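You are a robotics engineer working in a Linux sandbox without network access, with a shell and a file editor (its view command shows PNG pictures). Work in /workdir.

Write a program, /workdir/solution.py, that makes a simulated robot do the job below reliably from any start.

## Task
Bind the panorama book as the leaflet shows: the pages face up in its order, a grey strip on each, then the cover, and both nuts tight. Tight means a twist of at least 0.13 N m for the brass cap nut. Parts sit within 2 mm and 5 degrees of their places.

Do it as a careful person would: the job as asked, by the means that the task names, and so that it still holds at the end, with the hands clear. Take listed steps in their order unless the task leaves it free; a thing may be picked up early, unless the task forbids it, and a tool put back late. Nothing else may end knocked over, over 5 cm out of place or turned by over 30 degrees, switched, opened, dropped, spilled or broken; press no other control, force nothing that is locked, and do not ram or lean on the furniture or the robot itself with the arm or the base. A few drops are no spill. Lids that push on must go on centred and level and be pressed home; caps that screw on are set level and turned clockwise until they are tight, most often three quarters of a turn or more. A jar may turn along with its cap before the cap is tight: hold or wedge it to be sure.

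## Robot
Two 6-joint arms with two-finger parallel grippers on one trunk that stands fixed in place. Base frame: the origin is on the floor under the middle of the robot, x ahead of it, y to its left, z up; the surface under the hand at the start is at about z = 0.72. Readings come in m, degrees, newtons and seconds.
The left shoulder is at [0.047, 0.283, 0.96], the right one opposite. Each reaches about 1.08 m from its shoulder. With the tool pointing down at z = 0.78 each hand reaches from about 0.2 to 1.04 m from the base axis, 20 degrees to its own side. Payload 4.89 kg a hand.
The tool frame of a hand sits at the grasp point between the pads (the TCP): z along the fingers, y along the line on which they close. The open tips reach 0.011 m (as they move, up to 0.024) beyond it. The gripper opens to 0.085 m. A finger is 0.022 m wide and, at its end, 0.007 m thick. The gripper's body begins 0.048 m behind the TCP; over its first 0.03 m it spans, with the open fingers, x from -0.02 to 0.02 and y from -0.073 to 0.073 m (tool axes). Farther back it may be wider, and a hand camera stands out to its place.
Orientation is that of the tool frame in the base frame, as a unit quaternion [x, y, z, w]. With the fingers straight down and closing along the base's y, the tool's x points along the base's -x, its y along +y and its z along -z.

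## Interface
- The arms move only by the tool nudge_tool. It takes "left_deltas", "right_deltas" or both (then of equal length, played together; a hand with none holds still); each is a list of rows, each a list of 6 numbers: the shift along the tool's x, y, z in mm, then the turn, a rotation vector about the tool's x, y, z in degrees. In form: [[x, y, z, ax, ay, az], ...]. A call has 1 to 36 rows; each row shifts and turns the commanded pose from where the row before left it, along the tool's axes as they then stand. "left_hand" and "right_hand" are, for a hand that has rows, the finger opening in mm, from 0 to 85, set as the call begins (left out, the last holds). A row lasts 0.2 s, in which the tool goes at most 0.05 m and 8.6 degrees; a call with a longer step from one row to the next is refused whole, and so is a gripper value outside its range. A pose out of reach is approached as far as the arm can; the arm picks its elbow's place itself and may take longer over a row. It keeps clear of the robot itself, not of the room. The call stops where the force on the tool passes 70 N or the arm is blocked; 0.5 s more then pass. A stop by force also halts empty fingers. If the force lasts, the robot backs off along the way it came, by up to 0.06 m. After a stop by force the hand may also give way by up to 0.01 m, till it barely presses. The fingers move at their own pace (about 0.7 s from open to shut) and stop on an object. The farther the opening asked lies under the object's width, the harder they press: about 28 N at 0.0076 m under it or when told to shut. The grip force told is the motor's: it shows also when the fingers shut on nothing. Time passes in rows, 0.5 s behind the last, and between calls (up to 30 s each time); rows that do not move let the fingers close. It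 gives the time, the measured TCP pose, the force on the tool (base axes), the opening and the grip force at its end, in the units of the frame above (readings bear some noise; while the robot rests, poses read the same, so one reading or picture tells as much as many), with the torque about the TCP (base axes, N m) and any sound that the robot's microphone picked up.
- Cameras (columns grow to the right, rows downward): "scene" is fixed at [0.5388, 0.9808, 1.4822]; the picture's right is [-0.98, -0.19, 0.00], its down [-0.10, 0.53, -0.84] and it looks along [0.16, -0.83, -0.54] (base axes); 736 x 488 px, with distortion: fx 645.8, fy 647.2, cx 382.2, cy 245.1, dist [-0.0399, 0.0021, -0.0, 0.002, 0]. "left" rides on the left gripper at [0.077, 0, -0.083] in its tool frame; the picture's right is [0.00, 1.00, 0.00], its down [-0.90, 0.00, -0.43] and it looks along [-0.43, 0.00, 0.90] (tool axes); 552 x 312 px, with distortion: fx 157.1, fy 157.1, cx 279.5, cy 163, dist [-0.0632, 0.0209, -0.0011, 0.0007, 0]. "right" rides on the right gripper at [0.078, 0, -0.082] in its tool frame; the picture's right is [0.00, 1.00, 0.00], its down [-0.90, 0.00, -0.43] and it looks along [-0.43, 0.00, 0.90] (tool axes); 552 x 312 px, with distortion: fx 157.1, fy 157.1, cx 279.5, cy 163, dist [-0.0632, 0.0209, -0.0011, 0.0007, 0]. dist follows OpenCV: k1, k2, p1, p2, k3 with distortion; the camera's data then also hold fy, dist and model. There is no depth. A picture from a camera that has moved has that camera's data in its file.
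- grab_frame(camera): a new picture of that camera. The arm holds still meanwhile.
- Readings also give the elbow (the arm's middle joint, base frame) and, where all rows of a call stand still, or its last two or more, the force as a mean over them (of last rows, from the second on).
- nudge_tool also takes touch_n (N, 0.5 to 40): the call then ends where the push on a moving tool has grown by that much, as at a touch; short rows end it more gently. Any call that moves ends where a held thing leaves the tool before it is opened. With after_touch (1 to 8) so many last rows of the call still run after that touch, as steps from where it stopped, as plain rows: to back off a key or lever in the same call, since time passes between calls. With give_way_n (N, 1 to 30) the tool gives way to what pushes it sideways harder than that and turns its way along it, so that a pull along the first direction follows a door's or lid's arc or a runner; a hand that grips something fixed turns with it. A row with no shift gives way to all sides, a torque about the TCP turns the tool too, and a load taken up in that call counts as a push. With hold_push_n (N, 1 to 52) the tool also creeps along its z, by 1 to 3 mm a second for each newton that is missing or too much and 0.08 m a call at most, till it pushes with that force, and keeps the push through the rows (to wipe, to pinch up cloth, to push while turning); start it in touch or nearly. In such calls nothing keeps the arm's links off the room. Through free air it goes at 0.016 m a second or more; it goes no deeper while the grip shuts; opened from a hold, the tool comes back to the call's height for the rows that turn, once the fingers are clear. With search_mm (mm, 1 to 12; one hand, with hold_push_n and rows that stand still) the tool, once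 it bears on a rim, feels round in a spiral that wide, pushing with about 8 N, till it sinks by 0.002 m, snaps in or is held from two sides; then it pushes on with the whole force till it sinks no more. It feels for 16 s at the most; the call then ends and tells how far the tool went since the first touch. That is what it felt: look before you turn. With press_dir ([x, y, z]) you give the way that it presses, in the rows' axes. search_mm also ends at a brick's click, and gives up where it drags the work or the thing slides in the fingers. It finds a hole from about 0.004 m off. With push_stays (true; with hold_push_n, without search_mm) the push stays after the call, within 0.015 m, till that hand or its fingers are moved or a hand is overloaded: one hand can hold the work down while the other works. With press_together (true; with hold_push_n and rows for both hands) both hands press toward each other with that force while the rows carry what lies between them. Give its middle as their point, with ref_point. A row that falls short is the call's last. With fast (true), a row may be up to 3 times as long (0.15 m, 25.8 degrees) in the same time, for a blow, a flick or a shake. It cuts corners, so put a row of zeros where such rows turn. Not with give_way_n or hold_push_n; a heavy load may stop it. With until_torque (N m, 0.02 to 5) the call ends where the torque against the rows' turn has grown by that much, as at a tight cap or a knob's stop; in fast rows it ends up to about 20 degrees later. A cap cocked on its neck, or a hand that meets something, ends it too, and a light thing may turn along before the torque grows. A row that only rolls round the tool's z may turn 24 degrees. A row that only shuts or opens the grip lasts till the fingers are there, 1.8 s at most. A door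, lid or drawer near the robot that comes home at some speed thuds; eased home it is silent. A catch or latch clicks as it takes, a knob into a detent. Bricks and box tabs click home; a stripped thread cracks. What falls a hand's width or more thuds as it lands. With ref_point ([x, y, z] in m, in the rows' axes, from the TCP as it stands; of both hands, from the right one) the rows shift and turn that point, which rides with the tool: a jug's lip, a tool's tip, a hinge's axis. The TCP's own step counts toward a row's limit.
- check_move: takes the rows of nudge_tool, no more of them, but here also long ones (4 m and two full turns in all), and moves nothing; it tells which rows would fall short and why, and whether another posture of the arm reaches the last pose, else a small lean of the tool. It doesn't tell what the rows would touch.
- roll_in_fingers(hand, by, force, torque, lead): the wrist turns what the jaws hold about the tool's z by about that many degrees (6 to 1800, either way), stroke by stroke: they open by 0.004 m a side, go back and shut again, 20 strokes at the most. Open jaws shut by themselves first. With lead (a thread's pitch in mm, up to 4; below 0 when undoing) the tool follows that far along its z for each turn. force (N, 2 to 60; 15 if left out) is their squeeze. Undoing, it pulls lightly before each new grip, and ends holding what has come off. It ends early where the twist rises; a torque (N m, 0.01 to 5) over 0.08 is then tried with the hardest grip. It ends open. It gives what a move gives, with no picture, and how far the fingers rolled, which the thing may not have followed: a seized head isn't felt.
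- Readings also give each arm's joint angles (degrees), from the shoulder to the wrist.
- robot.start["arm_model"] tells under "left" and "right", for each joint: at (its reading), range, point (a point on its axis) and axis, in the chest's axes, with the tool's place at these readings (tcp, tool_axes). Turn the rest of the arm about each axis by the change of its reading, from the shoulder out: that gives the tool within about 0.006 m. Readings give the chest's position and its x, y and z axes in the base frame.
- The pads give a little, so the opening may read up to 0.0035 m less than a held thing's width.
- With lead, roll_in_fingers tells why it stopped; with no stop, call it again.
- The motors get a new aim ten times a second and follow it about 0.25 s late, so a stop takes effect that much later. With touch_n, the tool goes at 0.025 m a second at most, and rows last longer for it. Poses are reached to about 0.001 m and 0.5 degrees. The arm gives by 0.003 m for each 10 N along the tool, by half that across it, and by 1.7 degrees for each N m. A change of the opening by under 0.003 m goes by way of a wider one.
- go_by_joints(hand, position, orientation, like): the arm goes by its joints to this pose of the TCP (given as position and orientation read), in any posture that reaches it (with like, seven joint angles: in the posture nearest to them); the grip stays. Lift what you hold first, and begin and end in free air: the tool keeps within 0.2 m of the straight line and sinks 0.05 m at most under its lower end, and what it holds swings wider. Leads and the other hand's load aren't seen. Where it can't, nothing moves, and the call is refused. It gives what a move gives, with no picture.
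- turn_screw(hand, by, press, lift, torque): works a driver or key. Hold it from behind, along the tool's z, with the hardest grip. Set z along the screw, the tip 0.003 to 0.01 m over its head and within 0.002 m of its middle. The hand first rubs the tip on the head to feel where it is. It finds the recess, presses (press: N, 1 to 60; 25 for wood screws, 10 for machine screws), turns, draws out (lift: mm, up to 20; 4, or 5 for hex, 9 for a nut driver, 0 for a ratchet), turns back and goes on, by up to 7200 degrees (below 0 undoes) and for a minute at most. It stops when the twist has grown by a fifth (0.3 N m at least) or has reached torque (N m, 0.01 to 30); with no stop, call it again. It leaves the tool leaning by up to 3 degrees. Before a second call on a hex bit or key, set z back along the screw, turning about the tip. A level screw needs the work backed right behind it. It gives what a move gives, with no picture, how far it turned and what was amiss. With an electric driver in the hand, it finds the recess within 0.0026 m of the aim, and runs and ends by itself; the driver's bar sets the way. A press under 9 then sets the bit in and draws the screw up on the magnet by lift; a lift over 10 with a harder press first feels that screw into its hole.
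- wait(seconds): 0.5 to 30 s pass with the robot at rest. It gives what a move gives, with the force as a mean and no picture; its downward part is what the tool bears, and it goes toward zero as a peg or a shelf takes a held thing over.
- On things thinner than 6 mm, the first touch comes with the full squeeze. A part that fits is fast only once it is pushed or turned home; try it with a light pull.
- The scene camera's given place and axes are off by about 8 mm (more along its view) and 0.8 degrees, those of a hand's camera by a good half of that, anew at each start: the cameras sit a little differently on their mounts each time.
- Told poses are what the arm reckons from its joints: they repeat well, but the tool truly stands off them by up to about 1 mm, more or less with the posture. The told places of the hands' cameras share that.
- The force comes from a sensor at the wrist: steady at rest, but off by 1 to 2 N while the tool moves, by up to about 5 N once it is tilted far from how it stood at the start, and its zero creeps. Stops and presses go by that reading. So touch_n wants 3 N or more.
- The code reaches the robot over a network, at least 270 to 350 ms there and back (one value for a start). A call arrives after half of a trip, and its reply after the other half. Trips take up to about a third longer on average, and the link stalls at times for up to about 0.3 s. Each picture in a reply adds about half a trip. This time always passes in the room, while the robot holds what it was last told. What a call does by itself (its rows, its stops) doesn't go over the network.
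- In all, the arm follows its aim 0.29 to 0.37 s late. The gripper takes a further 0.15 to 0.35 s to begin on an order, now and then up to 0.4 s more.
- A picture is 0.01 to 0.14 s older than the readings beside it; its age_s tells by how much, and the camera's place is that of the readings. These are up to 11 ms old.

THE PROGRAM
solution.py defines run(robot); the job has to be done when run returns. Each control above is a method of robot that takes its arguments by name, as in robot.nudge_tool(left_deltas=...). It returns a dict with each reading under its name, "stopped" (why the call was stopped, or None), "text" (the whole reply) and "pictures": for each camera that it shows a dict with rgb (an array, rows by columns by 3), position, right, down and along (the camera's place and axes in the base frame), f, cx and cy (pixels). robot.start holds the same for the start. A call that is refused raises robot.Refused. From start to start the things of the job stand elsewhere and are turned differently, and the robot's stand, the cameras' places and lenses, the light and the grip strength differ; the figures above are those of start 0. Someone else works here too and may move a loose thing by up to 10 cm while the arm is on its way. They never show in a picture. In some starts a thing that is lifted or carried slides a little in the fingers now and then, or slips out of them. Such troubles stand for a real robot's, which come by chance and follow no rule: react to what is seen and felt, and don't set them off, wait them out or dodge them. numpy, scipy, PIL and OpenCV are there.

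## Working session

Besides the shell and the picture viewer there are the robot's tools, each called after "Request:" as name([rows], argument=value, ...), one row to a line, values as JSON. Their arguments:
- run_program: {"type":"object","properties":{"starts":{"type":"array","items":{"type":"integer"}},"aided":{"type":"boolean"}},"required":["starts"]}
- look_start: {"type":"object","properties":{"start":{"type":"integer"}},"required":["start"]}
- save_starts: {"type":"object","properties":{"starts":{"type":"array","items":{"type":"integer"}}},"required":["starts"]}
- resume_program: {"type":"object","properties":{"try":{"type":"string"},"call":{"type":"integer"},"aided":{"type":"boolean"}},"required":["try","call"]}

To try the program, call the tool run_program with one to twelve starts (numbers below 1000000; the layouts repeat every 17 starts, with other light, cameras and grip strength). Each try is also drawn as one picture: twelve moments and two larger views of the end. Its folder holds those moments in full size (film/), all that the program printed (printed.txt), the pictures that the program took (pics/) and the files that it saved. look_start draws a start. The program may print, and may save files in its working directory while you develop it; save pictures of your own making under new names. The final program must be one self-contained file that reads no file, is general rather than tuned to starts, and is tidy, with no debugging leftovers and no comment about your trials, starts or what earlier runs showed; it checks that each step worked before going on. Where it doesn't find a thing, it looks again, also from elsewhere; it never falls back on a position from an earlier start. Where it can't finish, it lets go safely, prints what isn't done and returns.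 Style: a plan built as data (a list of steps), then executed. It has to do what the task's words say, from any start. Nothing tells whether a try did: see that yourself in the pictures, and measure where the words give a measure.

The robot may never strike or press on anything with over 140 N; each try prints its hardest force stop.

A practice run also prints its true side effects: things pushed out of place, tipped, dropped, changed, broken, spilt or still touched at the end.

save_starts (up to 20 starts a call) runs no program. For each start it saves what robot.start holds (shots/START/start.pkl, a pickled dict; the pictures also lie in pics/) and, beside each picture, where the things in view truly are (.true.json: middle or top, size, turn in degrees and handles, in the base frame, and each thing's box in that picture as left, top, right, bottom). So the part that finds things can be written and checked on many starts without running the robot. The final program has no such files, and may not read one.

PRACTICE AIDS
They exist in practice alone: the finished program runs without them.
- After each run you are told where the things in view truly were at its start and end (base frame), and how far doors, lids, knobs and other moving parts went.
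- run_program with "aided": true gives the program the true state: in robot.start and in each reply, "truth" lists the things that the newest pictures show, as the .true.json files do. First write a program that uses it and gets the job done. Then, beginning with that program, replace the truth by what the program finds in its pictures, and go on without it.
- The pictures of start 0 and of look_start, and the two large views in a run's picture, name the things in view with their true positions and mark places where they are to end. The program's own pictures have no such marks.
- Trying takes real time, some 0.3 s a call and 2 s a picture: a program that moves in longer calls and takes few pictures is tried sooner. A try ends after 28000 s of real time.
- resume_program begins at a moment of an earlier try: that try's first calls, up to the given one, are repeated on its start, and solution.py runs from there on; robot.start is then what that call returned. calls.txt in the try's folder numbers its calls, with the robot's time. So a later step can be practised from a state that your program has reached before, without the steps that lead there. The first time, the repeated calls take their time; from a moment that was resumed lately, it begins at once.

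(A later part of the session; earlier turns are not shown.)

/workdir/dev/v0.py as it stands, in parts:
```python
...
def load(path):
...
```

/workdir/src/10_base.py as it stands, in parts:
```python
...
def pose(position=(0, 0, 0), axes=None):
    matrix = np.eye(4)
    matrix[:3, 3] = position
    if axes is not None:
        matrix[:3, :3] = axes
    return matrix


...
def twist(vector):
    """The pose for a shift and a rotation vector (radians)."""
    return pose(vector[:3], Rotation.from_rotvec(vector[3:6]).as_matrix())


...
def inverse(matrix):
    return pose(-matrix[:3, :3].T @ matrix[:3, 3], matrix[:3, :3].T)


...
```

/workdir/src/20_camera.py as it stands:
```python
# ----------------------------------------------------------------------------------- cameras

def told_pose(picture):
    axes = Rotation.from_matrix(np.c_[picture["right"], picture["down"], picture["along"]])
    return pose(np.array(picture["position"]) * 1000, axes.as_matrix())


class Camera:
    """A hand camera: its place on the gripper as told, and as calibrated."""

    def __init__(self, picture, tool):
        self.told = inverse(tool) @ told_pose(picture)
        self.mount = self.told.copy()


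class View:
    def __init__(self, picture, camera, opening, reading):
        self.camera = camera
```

```bash
cd /workdir; cat runs/007_start18/out.txt | cut -c1-260; cat runs/007_start24/out.txt | cut -c1-260 | sed -n 14,26p
```

```text
[3] right 600 -430 [ 677. -429.  891.] [0. 0. 0.] None [0.2 0.4 0.2] [285.1  13.4] [-13.4, 24.3, 0.0, 98.8, 123.0, 90.0, -13.3]
[5] right 740 -430 [ 817. -429.  891.] [0. 0. 0.] None [ 0.   0.9 -0.7] [148.6  10.9] [-10.8, 41.6, 0.0, 70.2, 111.6, 90.1, -10.8]
[7] right 840 -430 [ 936. -430.  914.] [0. 0. 0.] None [ 0.6  0.5 -0.8] [92.4  9.8] [-10.0, 50.8, 0.0, 55.0, 120.6, 87.7, -9.7]
[9] right 830 -170 [ 928. -163.  918.] [0. 0. 0.] None [-0.   1.1 -0.7] [74.9 -7.6] [7.2, 54.1, 0.0, 49.4, 121.1, 86.8, 7.8]
[11] right 730 -170 [ 807. -169.  891.] [0. 0. 0.] None [0.1 0.3 0.3] [118.3  -8.7] [8.7, 45.8, 0.0, 62.5, 108.2, 89.8, 8.8]
[13] right 600 -170 [ 677. -169.  891.] [0. 0. 0.] None [-0.1  0.4 -0.3] [237.7 -10.5] [10.4, 30.0, 0.0, 89.8, 119.8, 89.8, 10.6]
[15] right 720 -290 [ 719. -213.  891.] [0. 0. 0.] None [ 0.1  0.1 -0. ] [213.2  83.7] [6.2, 33.1, 0.0, 84.6, 117.6, 89.8, -83.9]
[17] right 760 -160 [ 761. -237.  891.] [0. 0. 0.] None [0.7 0.7 0.1] [181.3 -94. ] [4.1, 37.2, 0.0, 77.7, 114.8, 90.1, 93.9]
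[19] right front album cover 0 None [ 0.6  0.4 -0.1] [351.1 -52.6] [-13.5, 26.3, 0.0, 110.5, 136.7, 89.6, 52.5]
[21] right front album cover 0 None [ 0.4  0.8 -0.1] [248.3 -58.4] [-7.6, 36.9, 0.0, 91.7, 128.5, 89.7, 58.4]
[23] right blue album page 0 None [ 0.5  1.1 -0.8] [130.2 -70.2] [-2.8, 50.9, 0.0, 65.4, 116.1, 89.7, 70.2]
[25] right blue album page 0 None [ 0.2  1.3 -0.9] [ 21.2 -72.6] [-0.4, 70.9, 0.0, 25.7, 96.4, 89.7, 72.6]
[27] right yellow album page 0 None [0.4 0.5 0.3] [213.7 -31.2] [7.2, 40.6, 0.0, 84.8, 125.4, 89.8, 31.2]
[29] right yellow album page 0 None [-0.3  0.8  0. ] [135.3 -38.3] [14.3, 50.1, 0.0, 66.7, 116.6, 89.9, 38.3]
[31] right brass cap nut 10 None [ 0.3  0.6 -0.1] [129.8 -74.9] [5.7, 52.7, 0.0, 65.3, 127.6, 87.6, 74.9]
[33] right brass cap nut 10 None [-0.1  1.  -0.6] [ 20.1 -76.7] [7.6, 72.1, 0.0, 24.9, 106.6, 87.9, 76.8]
[35] right spacer strip 0 None [ 0.2  0.4 -0.2] [ 149.6 -165.3] [16.3, 48.3, 0.0, 70.4, 118.5, 89.8, 165.2]
[37] right spacer strip 0 None [0.4 0.9 0. ] [ 132.9 -157.6] [8.6, 50.5, 0.0, 66.0, 116.3, 89.8, 157.4]
[39] right brass cap nut 20 None [ 0.2  0.8 -0.8] [127.3 -72.8] [11.0, 55.3, 0.0, 64.7, 139.4, 85.2, 72.9]
[41] right brass cap nut 20 None [ 0.6  1.6 -0.1] [ 22.6 -74.8] [13.1, 73.0, 0.0, 26.2, 118.6, 85.9, 74.9]
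[43] right back album cover 0 None [0.3 0.6 0.2] [ 108.5 -107.4] [17.5, 53.7, 0.0, 59.9, 113.7, 90.0, 107.3]
[45] right back album cover 0 None [0.6 0.9 0.1] [   8.6 -105.3] [15.4, 75.4, 0.0, 16.5, 91.9, 90.0, 105.2]
[48] left 600 280 [676. 280. 891.] [0. 0. 0.] None [ 0.3 -0.7 -0.1] [271.1   0.6] [0.6, 26.0, 0.0, 96.1, 122.1, 90.0, 0.6]
[50] left 740 280 [816. 280. 891.] [0. 0. 0.] None [ 0.  -0.5 -0.8] [137.2   0.5] [0.5, 43.1, 0.0, 67.4, 110.4, 90.0, 0.5]
[52] left 840 280 [935. 276. 913.] [0. 0. 0.] None [-0.2 -0.   0.1] [82.5  0.2] [-0.1, 52.3, 0.0, 52.2, 119.4, 87.3, 0.2]
[54] left 810 50 [910.  38. 923.] [0. 0. 0.] fell short [0. 0. 0.] [67.9 17.1] [11.3, 55.9, 0.0, 47.0, 124.2, 78.7, 17.2]
[56] left 720 50 [796.  50. 891.] [0. 0. 0.] stopped in row 3 (left hand): the force on the tool passed its limit at 71 N (the readings are from after the stop) (hand on the other arm); the commanded pose is now the measured one [0. 0. 0.] [68.6 17. ] [12.4, 5
[58] left 600 50 [676.  50. 891.] [0. 0. 0.] None [6.8 1.3 0. ] [186.4  20.3] [19.8, 36.2, 0.0, 80.0, 118.2, 89.5, 20.0]
[60] left 720 40 [720. 116. 891.] [0. 0. 0.] None [6.3 1.6 0.1] [178.7 104.1] [13.7, 37.3, 0.0, 78.1, 117.0, 89.6, 104.1]
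[62] left 760 220 [760. 144. 891.] [0. 0. 0.] None [5.5 2.2 0.1] [153.6 -78.7] [10.8, 40.5, 0.0, 72.5, 114.7, 89.2, -78.9]
[64] left back album cover 10 fell short [0. 0. 0.] [111.5 -66. ] [23.5, 55.0, 0.0, 60.8, 127.3, 88.8, -66.0]
[66] left back album cover 10 stopped in row 4 (left hand): the force on the tool passed its limit at 110 N (the readings are from after the stop) (hand on the other arm); the commanded pose is now the measured one [0. 0. 0.] [ 62.  -72.5] [23.5, 62.2, 0.0, 44
[68] left purple album page 0 fell short [0. 0. 0.] [ 219.9 -125.9] [22.1, 38.4, 0.0, 86.2, 120.8, 85.5, -125.9]
[70] left purple album page 0 None [ 0.4 -0.7 -0.1] [ 141.9 -121.8] [28.3, 49.3, 0.0, 68.5, 117.8, 89.9, -121.5]
[72] left spacer strip 0 None [ 0.2 -0.2 -0.4] [267.1 -55.1] [29.8, 34.8, 0.0, 95.6, 130.7, 89.9, -55.3]
[74] left spacer strip 0 None [ 0.2  0.5 -0.4] [186.7 -60.1] [24.8, 43.6, 0.0, 79.3, 123.0, 89.8, -60.4]
[76] left spacer strip 0 None [ 0.1  0.  -0.5] [133.1  19.2] [19.2, 50.4, 0.0, 66.2, 116.6, 90.0, 19.0]
[78] left spacer strip 0 None [ 0.2 -0.3 -0.6] [180.3  11.1] [11.1, 44.5, 0.0, 77.7, 122.1, 89.9, 10.8]
[80] left spacer strip 15 None [ 0.1 -0.4 -0.3] [21.7 23.3] [13.1, 72.0, 0.0, 25.9, 112.5, 88.1, 23.1]
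[82] left spacer strip 15 None [ 0.4  0.2 -0.6] [74.1 16.7] [6.2, 61.7, 0.0, 48.9, 125.0, 86.3, 16.4]
[84] left spacer strip 0 None [-0.1 -0.8 -0.2] [84.2  9.2] [17.3, 57.5, 0.0, 52.5, 110.0, 90.1, 9.5]
[86] left spacer strip 0 None [ 0.6  0.1 -0.5] [112.3   1.5] [9.5, 53.3, 0.0, 60.8, 114.1, 90.0, 1.7]
[88] left red album page 0 None [ 0.5  0.1 -0.6] [18.7 87. ] [-1.0, 71.7, 0.0, 24.0, 95.5, 89.9, 86.7]
[90] left red album page 0 None [ 0.1  0.  -0.7] [128.6  86.5] [-1.5, 51.0, 0.0, 65.2, 116.2, 89.9, 86.3]
[92] left green album page 0 None [ 0.5  0.2 -0.6] [237.  104.8] [-7.1, 38.2, 0.0, 89.5, 127.7, 90.2, 104.6]
[94] left green album page 0 None [ 0.3  0.6 -0.3] [334.4 107.7] [-4.3, 28.0, 0.0, 107.7, 135.7, 90.3, 107.3]
[29] right spacer strip 5 None [-0.5  0.3  0.1] [  14.7 -113.1] [5.0, 73.2, 0.0, 22.2, 100.2, 88.7, 113.1]
[31] right spacer strip 0 None [-0.7  0.9 -0.2] [174.6  -7.8] [8.8, 45.1, 0.0, 76.4, 121.4, 89.9, 7.6]
[33] right spacer strip 0 None [-0.7  1.  -0.2] [133.2 -16. ] [17.0, 50.3, 0.0, 66.4, 116.5, 89.9, 15.8]
[35] right yellow album page 0 None [-0.3  0.8 -0.1] [177.  -24.9] [11.0, 44.8, 0.0, 77.1, 121.9, 90.0, 24.9]
[37] right yellow album page 0 None [-0.9  0.8  0.1] [108.2 -32.1] [18.2, 53.7, 0.0, 59.9, 113.6, 90.1, 32.1]
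[39] right back album cover 0 None [ 0.1  1.2 -0.1] [ 108.5 -107.4] [17.5, 53.8, 0.0, 59.6, 113.3, 90.0, 107.3]
[41] right back album cover 0 None [-0.3  0.8 -0.2] [   8.6 -105.3] [15.4, 75.4, 0.0, 16.3, 91.6, 90.0, 105.2]
[44] left 600 280 [677. 280. 892.] [0. 0. 0.] None [-1.2 -0.7 -0.1] [270.6   0.5] [0.6, 25.9, 0.0, 96.3, 122.1, 90.0, 0.6]
[46] left 740 280 [817. 280. 892.] [0. 0. 0.] None [-1.3 -0.4 -0.6] [136.6   0.4] [0.4, 43.0, 0.0, 67.6, 110.5, 90.0, 0.4]
[48] left 840 280 [935. 277. 914.] [0. 0. 0.] None [-0.9 -0.3 -0.6] [82.   0.2] [-0.2, 52.3, 0.0, 52.3, 119.4, 87.3, 0.2]
[50] left 810 50 [910.  39. 923.] [0. 0. 0.] stopped in row 7 (left hand): the force on the tool passed its limit at 72 N (the readings are from after the stop) (hand on the other arm); the commanded pose is now the measured one [0. 0. 0.] [64.7 17.9] [10.9, 5
[52] left 720 50 [797.  50. 892.] [0. 0. 0.] None [ 2.7  5.8 -1.3] [82.8 17.3] [17.6, 51.4, 0.0, 52.5, 104.4, 92.5, 17.3]
[54] left 600 50 [677.  50. 892.] [0. 0. 0.] fell short [0. 0. 0.] [188.6  20.2] [20.5, 36.6, 0.0, 79.5, 116.6, 92.5, 20.2]
```

View /workdir/runs/007_start18/film.png

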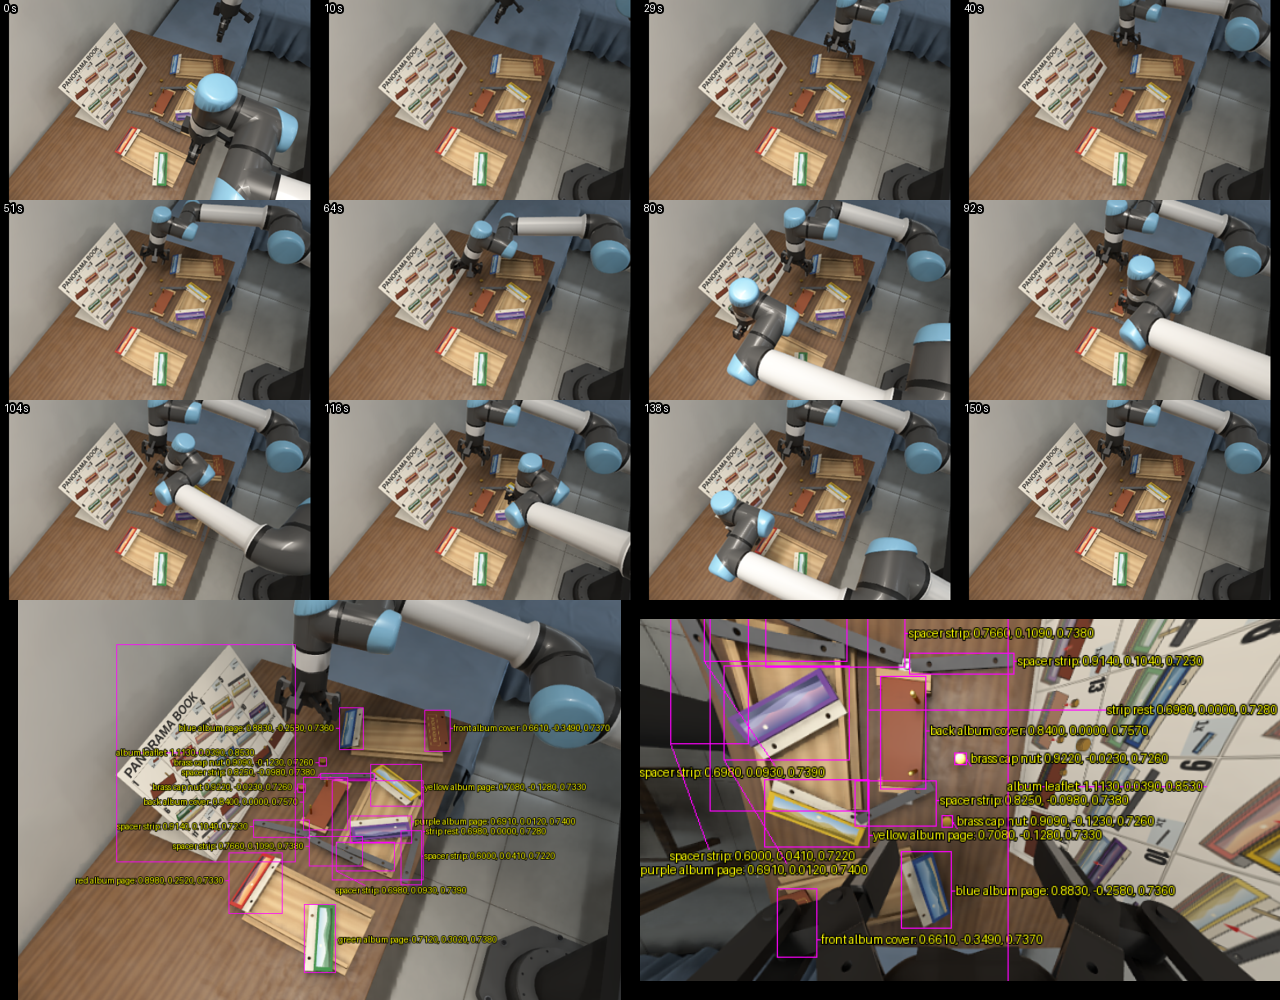

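```bash
cd /workdir; python3 -c "
import pickle
L=pickle.load(open('runs/007_start17/rec.pkl','rb'))
s=L[0][2]
print(s.keys())
for e in L[1:6]: print(e[0],e[3],list(e[2].keys()))
T={}
for e in L:
    for t in e[2].get('truth') or []: T[(t['name'],tuple(t['centre']))]=t
for t in T.values(): print({k:v for k,v in t.items() if k not in('box','boxes')})
print(L[3][2]['pictures'])
"; ls runs/007_start17/pics | head -8; ls runs
```

```text
dict_keys(['stopped', 'text', 't', 'left_position', 'left_orientation', 'left_wrist_force', 'left_ft_torque', 'left_gripper_width', 'left_grip_force', 'left_joint angles', 'left_elbow', 'right_position', 'right_orientation', 'right_wrist_force', 'right_ft_torque', 'right_gripper_width', 'right_grip_force', 'right_joint angles', 'right_elbow', 'chest position', 'chest axes', 'truth', 'pictures', 'arm_model'])
nudge_tool  ['stopped', 'text', 't', 'left_position', 'left_orientation', 'left_wrist_force', 'left_ft_torque', 'left_gripper_width', 'left_grip_force', 'left_joint angles', 'left_elbow', 'right_position', 'right_orientation', 'right_wrist_force', 'right_ft_torque', 'right_gripper_width', 'right_grip_force', 'right_joint angles', 'right_elbow', "left joints allow a turn about the tool's z of", 'chest position', 'chest axes', 'truth', 'pictures']
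nudge_tool  ['stopped', 'text', 't', 'left_position', 'left_orientation', 'left_wrist_force', 'left_ft_torque', 'left_gripper_width', 'left_grip_force', 'left_joint angles', 'left_elbow', 'right_position', 'right_orientation', 'right_wrist_force', 'right_ft_torque', 'right_gripper_width', 'right_grip_force', 'right_joint angles', 'right_elbow', "right joints allow a turn about the tool's z of", 'chest position', 'chest axes', 'truth', 'pictures']
grab_frame survey ['stopped', 'text', 'taken', 'truth', 'pictures']
nudge_tool survey ['stopped', 'text', 't', 'left_position', 'left_orientation', 'left_wrist_force', 'left_ft_torque', 'left_gripper_width', 'left_grip_force', 'left_joint angles', 'left_elbow', 'right_position', 'right_orientation', 'right_wrist_force', 'right_ft_torque', 'right_gripper_width', 'right_grip_force', 'right_joint angles', 'right_elbow', "right joints allow a turn about the tool's z of", 'chest position', 'chest axes', 'truth', 'pictures']
grab_frame survey ['stopped', 'text', 'taken', 'truth', 'pictures']
{'name': 'red album page', 'centre': [0.666, -0.019, 0.74], 'size': [0.14, 0.056, 0.006], 'yaw': 8.0, 'tilt': 0, 'foot_top_z': [0.737, 0.742]}
{'name': 'spacer strip', 'centre': [0.666, 0.055, 0.728], 'size': [0.14, 0.016, 0.004], 'yaw': -18.0, 'tilt': 12, 'foot_top_z': [0.72, 0.736]}
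{'name': 'yellow album page', 'centre': [0.768, -0.318, 0.74], 'size': [0.14, 0.056, 0.006], 'yaw': -91.0, 'tilt': 0, 'foot_top_z': [0.737, 0.742]}
{'name': 'spacer strip', 'centre': [0.94, 0.146, 0.729], 'size': [0.14, 0.016, 0.004], 'yaw': -92.0, 'tilt': 13, 'foot_top_z': [0.72, 0.738]}
{'name': 'green album page', 'centre': [0.912, 0.135, 0.734], 'size': [0.14, 0.056, 0.006], 'yaw': 49.0, 'tilt': 13, 'foot_top_z': [0.72, 0.747]}
{'name': 'spacer strip', 'centre': [0.679, -0.068, 0.739], 'size': [0.14, 0.016, 0.004], 'yaw': -1.0, 'tilt': 0, 'foot_top_z': [0.737, 0.74]}
{'name': 'blue album page', 'centre': [0.903, -0.306, 0.733], 'size': [0.14, 0.056, 0.006], 'yaw': 75.0, 'tilt': 20, 'foot_top_z': [0.72, 0.746]}
{'name': 'spacer strip', 'centre': [0.589, 0.082, 0.722], 'size': [0.14, 0.016, 0.004], 'yaw': 78.0, 'tilt': 0, 'foot_top_z': [0.72, 0.723]}
{'name': 'purple album page', 'centre': [0.724, 0.275, 0.732], 'size': [0.14, 0.056, 0.006], 'yaw': -174.0, 'tilt': 20, 'foot_top_z': [0.72, 0.744]}
{'name': 'spacer strip', 'centre': [0.733, -0.116, 0.739], 'size': [0.14, 0.016, 0.004], 'yaw': -124.0, 'tilt': 0, 'foot_top_z': [0.737, 0.741]}
{'name': 'front album cover', 'centre': [0.665, -0.355, 0.737], 'size': [0.14, 0.056, 0.004], 'yaw': 79.0, 'tilt': 6, 'foot_top_z': [0.728, 0.747]}
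{'name': 'brass cap nut', 'centre': [0.92, -0.115, 0.726], 'size': [0.018, 0.018, 0.012], 'yaw': -41.0, 'tilt': 0, 'foot_top_z': [0.72, 0.731]}
{'name': 'brass cap nut', 'centre': [0.898, -0.004, 0.726], 'size': [0.018, 0.018, 0.012], 'yaw': 76.0, 'tilt': 0, 'foot_top_z': [0.72, 0.731]}
{'name': 'page rest', 'centre': [0.755, 0.185, 0.728], 'size': [0.15, 0.25, 0.017], 'yaw': -90.0, 'tilt': 0, 'foot_top_z': [0.72, 0.737]}
{'name': 'cover rest', 'centre': [0.768, -0.318, 0.728], 'size': [0.15, 0.25, 0.017], 'yaw': -91.0, 'tilt': 0, 'foot_top_z': [0.72, 0.737]}
{'name': 'yellow felt pen', 'centre': [0.8, 0.576, 0.795], 'size': [0.012, 0.012, 0.135], 'yaw': -90.0, 'tilt': 0, 'foot_top_z': [0.728, 0.863]}
{'name': 'red clip cup', 'centre': [0.67, 0.56, 0.741], 'size': [0.044, 0.044, 0.042], 'yaw': -90.0, 'tilt': 0, 'foot_top_z': [0.72, 0.762]}
{'name': 'green clip cup', 'centre': [0.67, 0.645, 0.741], 'size': [0.044, 0.044, 0.042], 'yaw': -90.0, 'tilt': 0, 'foot_top_z': [0.72, 0.762]}
{'name': 'back album cover', 'centre': [0.84, -0.05, 0.757], 'size': [0.14, 0.056, 0.043], 'yaw': -90.0, 'tilt': 0, 'foot_top_z': [0.736, 0.779]}
{'name': 'album leaflet', 'centre': [1.12, -0.051, 0.853], 'size': [0.42, 0.193, 0.265], 'yaw': -93.0, 'tilt': 0, 'foot_top_z': [0.72, 0.985]}
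{'name': 'strip rest', 'centre': [0.679, -0.068, 0.728], 'size': [0.15, 0.23, 0.017], 'yaw': -1.0, 'tilt': 0, 'foot_top_z': [0.72, 0.737]}
{'name': 'pen ring', 'centre': [0.67, 0.75, 0.728], 'size': [0.088, 0.087, 0.016], 'yaw': -78.0, 'tilt': 0, 'foot_top_z': [0.72, 0.736]}
{'name': 'red felt pen', 'centre': [0.85, 0.576, 0.795], 'size': [0.012, 0.012, 0.135], 'yaw': -90.0, 'tilt': 0, 'foot_top_z': [0.728, 0.863]}
{'name': 'green felt pen', 'centre': [0.9, 0.576, 0.795], 'size': [0.012, 0.012, 0.135], 'yaw': -90.0, 'tilt': 0, 'foot_top_z': [0.728, 0.863]}
{'right': {'position': array([ 0.5999, -0.4296,  0.9749]), 'right': array([1.e-03, 1.e+00, 4.e-04]), 'down': array([ 0.9027, -0.0011,  0.4302]), 'along': array([ 0.4302, -0.    , -0.9027]), 'f': 157.1, 'cx': 279.5, 'cy': 163.0, 'fy': 157.1, 'dist': array([-0.0632,  0.0209, -0.0011,  0.0007,  0.    ]), 'model': 'radial', 'age_s': 0.035}}
000_left.json
000_left.png
000_right.json
000_right.png
000_scene.json
000_scene.png
004_right.json
004_right.png
002_start1
003_start0
004_start0
005_start0
005_start3
005_start5
005_start6
006_start22
007_start17
007_start18
007_start19
007_start20
007_start21
007_start23
007_start24
007_start25
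008_start26
008_start27
008_start28
008_start29
008_start30
008_start31
008_start32
008_start33
```

```bash
cd /workdir; python3 -c "
import cv2,numpy as np,glob
fs=sorted(f for f in glob.glob('runs/007_start17/pics/*.png') if not '000_' in f)
I=[cv2.imread(f) for f in fs]
sel=I[:8]+[I[8]]
cv2.imwrite('v/a.png',np.vstack([np.hstack(sel[i*3:i*3+3]) for i in range(3)]))
"
```

```text
(no output)
```

View /workdir/v/a.png

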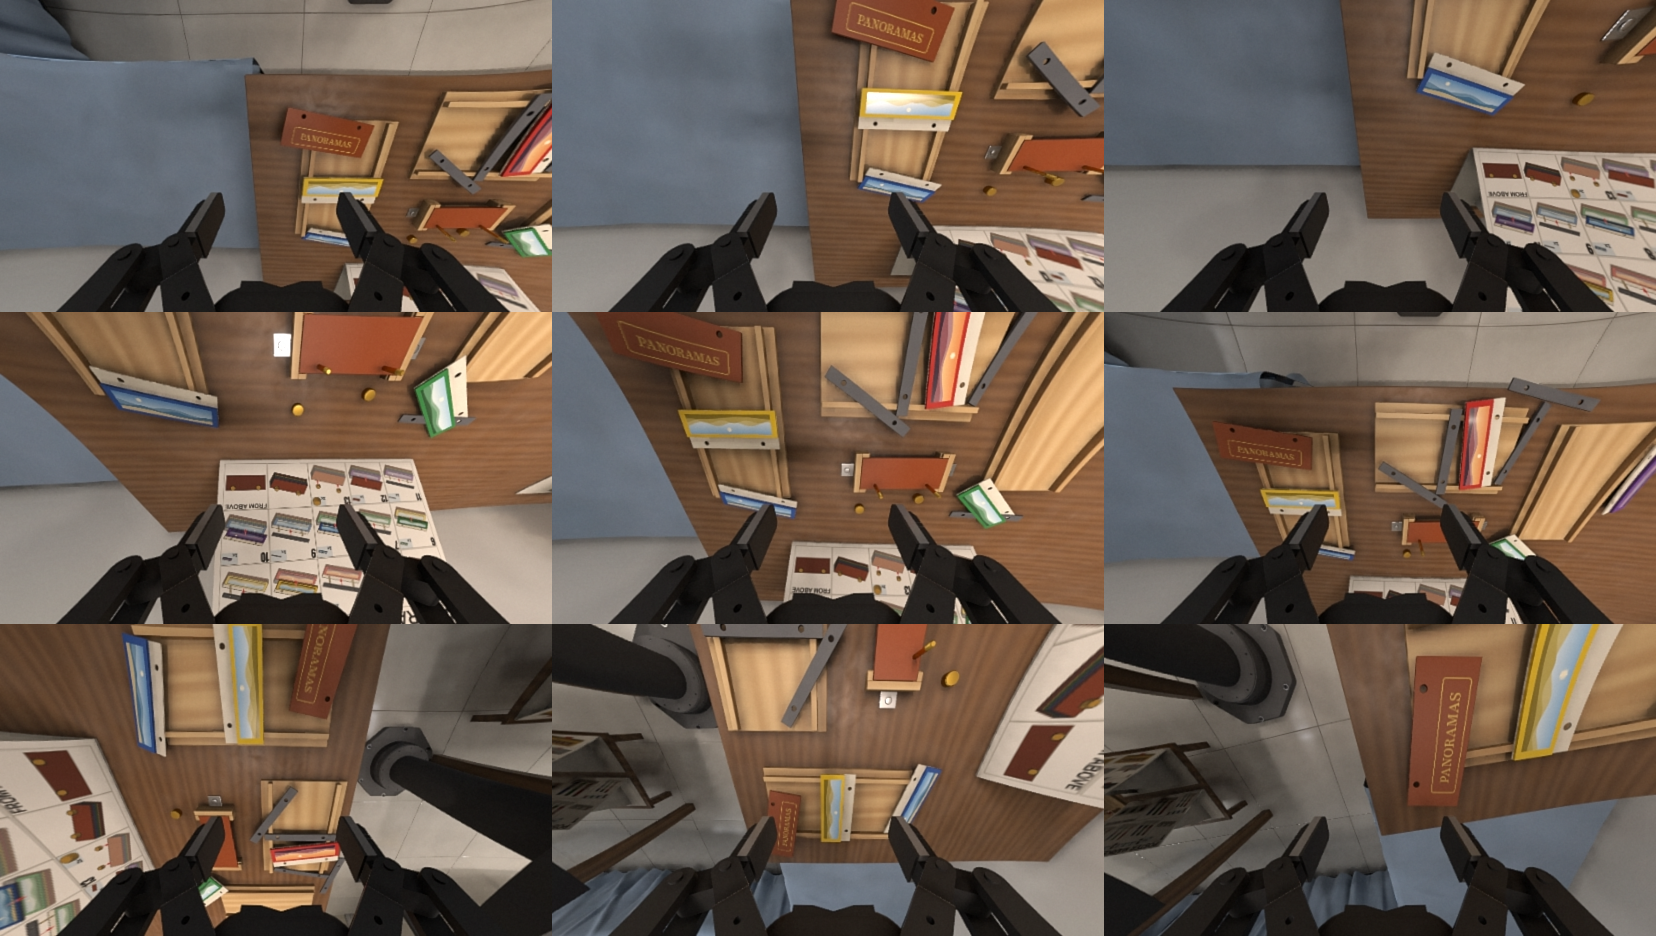

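```bash
cd /workdir; cat > dev/t4.py <<'E'
import pickle,glob,numpy as np
exec(open('src/10_base.py').read()); exec(open('src/20_camera.py').read())
np.set_printoptions(precision=2,suppress=True,linewidth=170)
for d in ['runs/007_start17','runs/007_start20','runs/008_start27','runs/008_start30']:
    L=pickle.load(open(d+'/rec.pkl','rb')); s=L[0][2]
    meas=lambda r,h:pose(np.array(r[h+'_position'])*1000,Rotation.from_quat(r[h+'_orientation']).as_matrix())
    aim={h:meas(s,h) for h in('left','right')}; told={h:inverse(aim[h])@told_pose(s['pictures'][h]) for h in aim}; last=s
    D={h:[] for h in aim}
    for n,k,r,tag in L[1:]:
        if n=='nudge_tool':
            last=r
            for h in aim:
                for row in k.get(h+'_deltas',[]): aim[h]=aim[h]@twist(np.r_[row[:3],np.radians(row[3:])])
                if h+'_deltas' in k and r['stopped']: aim[h]=meas(r,h)
        else:
            h=k['camera']; T=told_pose(r['pictures'][h])@inverse(told[h]); M=meas(last,h)
            rv=lambda A,B:np.degrees(Rotation.from_matrix(A[:3,:3]@B[:3,:3].T).as_rotvec())
            D[h].append(np.r_[(T-aim[h])[:3,3],(T-M)[:3,3],rv(T,aim[h]),rv(T,M)])
    for h in D:
        A=np.array(D[h]); print(d[-2:],h,told[h][:3,3],'\n  mean',A.mean(0),'\n  std ',A.std(0))
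E
python3 dev/t4.py
python3 - <<'E'
import json,glob,pickle
for s in range(17):
    d=[x for x in glob.glob('/workdir/runs/00[678]_start%d'%(s+17))][0]
    L=pickle.load(open(d+'/rec.pkl','rb')); T={}
    for e in L:
        for t in e[2].get('truth') or []: T[(t['name'],tuple(t['centre']))]=t
    o=[]
    for t in T.values():
        n=t['name']
        if 'album page' in n or 'front' in n: o.append('%s(%d,%d,%d y%d t%d)'%(n[:2],*[round(c*1000) for c in t['centre']],t['yaw'],t['tilt']))
    print(s,' '.join(o))
E
```

```text
17 left [ 76.8   0.4 -83.5] 
  mean [-0.19  0.    0.3   0.07  0.11 -0.14  0.02  0.06  0.02  0.01  0.01  0.05] 
  std  [0.29 0.41 0.33 0.23 0.3  0.27 0.11 0.1  0.1  0.05 0.04 0.05]
17 right [ 77.    -0.85 -83.6 ] 
  mean [ 0.29  0.12 -0.    0.54 -0.58 -0.05  0.06  0.04  0.02  0.01  0.01 -0.05] 
  std  [0.41 0.63 0.28 0.37 0.55 0.19 0.12 0.1  0.13 0.05 0.06 0.05]
20 left [ 76.63   0.47 -83.65] 
  mean [-58.8    9.01  -6.63  -0.     0.01  -0.03  -0.34  -0.03   0.05  -0.09  -0.03  -0.02] 
  std  [46.36  9.24  5.25  0.31  0.5   0.18  1.41  0.93  0.53  0.1   0.1   0.07]
20 right [ 77.3  -0.8 -83.7] 
  mean [ 0.44 -0.65  0.14  0.14 -0.94  0.06 -0.07 -0.02 -0.07 -0.05 -0.    0.05] 
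  std  [0.67 0.82 0.23 0.48 0.76 0.23 0.13 0.15 0.1  0.08 0.06 0.05]
27 left [ 77.3    0.13 -83.7 ] 
  mean [-0.47 -0.16  0.05 -0.15 -0.12 -0.29  0.01  0.12  0.04 -0.04 -0.01 -0.  ] 
  std  [0.44 0.4  0.33 0.4  0.28 0.2  0.08 0.16 0.1  0.08 0.07 0.05]
27 right [ 75.8   -0.25 -83.5 ] 
  mean [ 0.92  1.37 -0.24  0.3   0.54  0.02  0.05  0.03 -0.02  0.03 -0.02  0.03] 
  std  [0.84 0.8  0.25 0.78 0.6  0.16 0.11 0.13 0.07 0.04 0.08 0.05]
30 left [ 76.33   0.25 -83.55] 
  mean [ 0.21 -0.32 -0.02  0.07  0.2   0.02 -0.05  0.01  0.05  0.   -0.03  0.02] 
  std  [0.46 0.49 0.32 0.27 0.37 0.13 0.13 0.13 0.13 0.05 0.07 0.04]
30 right [ 77.3  -1.2 -83.6] 
  mean [ 0.25 -0.6   0.12  0.18 -0.86  0.13 -0.01  0.01  0.04  0.01  0.    0.  ] 
  std  [0.58 1.07 0.33 0.57 1.12 0.22 0.11 0.12 0.14 0.05 0.07 0.07]
0 re(666,-19,740 y8 t0) ye(768,-318,740 y-91 t0) gr(912,135,734 y49 t13) bl(903,-306,733 y75 t20) pu(724,275,732 y-174 t20) fr(665,-355,737 y79 t6)
1 re(898,252,733 y88 t21) ye(708,-128,733 y-24 t8) gr(712,302,738 y-68 t5) bl(883,-258,736 y107 t27) pu(691,12,740 y-150 t0) fr(661,-349,737 y114 t5)
2 re(877,312,740 y2 t13) ye(677,-109,742 y-23 t4) gr(661,270,740 y-96 t0) bl(884,-307,740 y76 t0) pu(748,261,740 y-96 t0) fr(697,-283,735 y176 t7)
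3 re(866,179,740 y56 t0) ye(714,-49,736 y-118 t5) gr(662,146,740 y-89 t0) bl(917,-83,723 y-91 t0) pu(745,275,738 y-85 t6) fr(827,-331,734 y-96 t9)
4 re(912,216,737 y-133 t12) ye(880,-297,732 y38 t8) gr(708,179,740 y-87 t0) bl(681,26,740 y-28 t0) pu(785,238,740 y87 t0) fr(696,-283,735 y147 t5)
5 re(915,92,740 y109 t0) ye(805,-435,740 y-90 t0) gr(703,-57,740 y-61 t0) bl(950,-356,735 y-127 t10) pu(805,35,740 y-90 t0) fr(717,-435,739 y-90 t0)
6 re(867,280,734 y-92 t25) ye(733,-282,740 y-91 t0) gr(693,272,735 y180 t20) bl(809,-332,739 y-90 t7) pu(660,29,739 y176 t6) fr(623,-264,739 y-65 t0)
7 re(925,170,723 y62 t0) ye(717,-84,740 y-14 t15) gr(670,240,740 y-90 t0) bl(907,-310,736 y-13 t11) pu(810,163,738 y-89 t8) fr(631,-246,736 y-87 t27)
8 re(707,144,742 y-7 t16) ye(777,-334,740 y-81 t0) gr(911,148,723 y-90 t0) bl(863,-263,740 y116 t0) pu(698,-70,742 y-32 t2) fr(681,-298,739 y93 t7)
9 re(928,201,723 y-85 t0) ye(870,-364,740 y-151 t0) gr(673,156,737 y-94 t5) bl(661,-51,738 y-2 t6) pu(759,140,739 y-80 t6) fr(670,-271,739 y-99 t0)
10 re(940,88,723 y78 t0) ye(942,-256,723 y-77 t0) gr(651,31,739 y133 t7) bl(797,-278,738 y34 t9) pu(668,222,737 y-137 t5) fr(647,-297,739 y90 t0)
11 re(944,204,725 y-1 t2) ye(779,-260,739 y-128 t6) gr(728,-23,739 y95 t1) bl(941,-250,723 y-72 t0) pu(765,217,740 y-100 t0) fr(628,-379,739 y98 t14)
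12 re(915,129,727 y97 t9) ye(677,-367,737 y-2 t32) gr(664,76,740 y-106 t0) bl(875,-254,739 y-39 t15) pu(692,266,734 y58 t9) fr(650,-240,739 y-76 t0)
13 re(680,-16,742 y60 t6) ye(697,-165,740 y-169 t0) gr(872,93,737 y-18 t5) bl(871,-244,732 y-95 t19) pu(698,214,737 y-149 t6) fr(656,-319,737 y21 t14)
14 re(736,235,734 y176 t8) ye(716,-261,740 y-90 t0) gr(696,43,739 y71 t9) bl(882,-259,732 y113 t12) pu(873,169,723 y85 t0) fr(628,-261,739 y-90 t0)
15 re(698,-14,740 y-158 t0) ye(741,-294,740 y-93 t0) gr(934,63,723 y-103 t1) bl(866,-252,739 y59 t25) pu(649,196,740 y90 t0) fr(653,-290,739 y-93 t0)
16 re(901,320,740 y49 t7) ye(677,-159,741 y92 t7) gr(750,286,737 y62 t5) bl(886,-322,731 y-160 t18) pu(719,71,740 y-160 t0) fr(930,-156,722 y86 t0)
```

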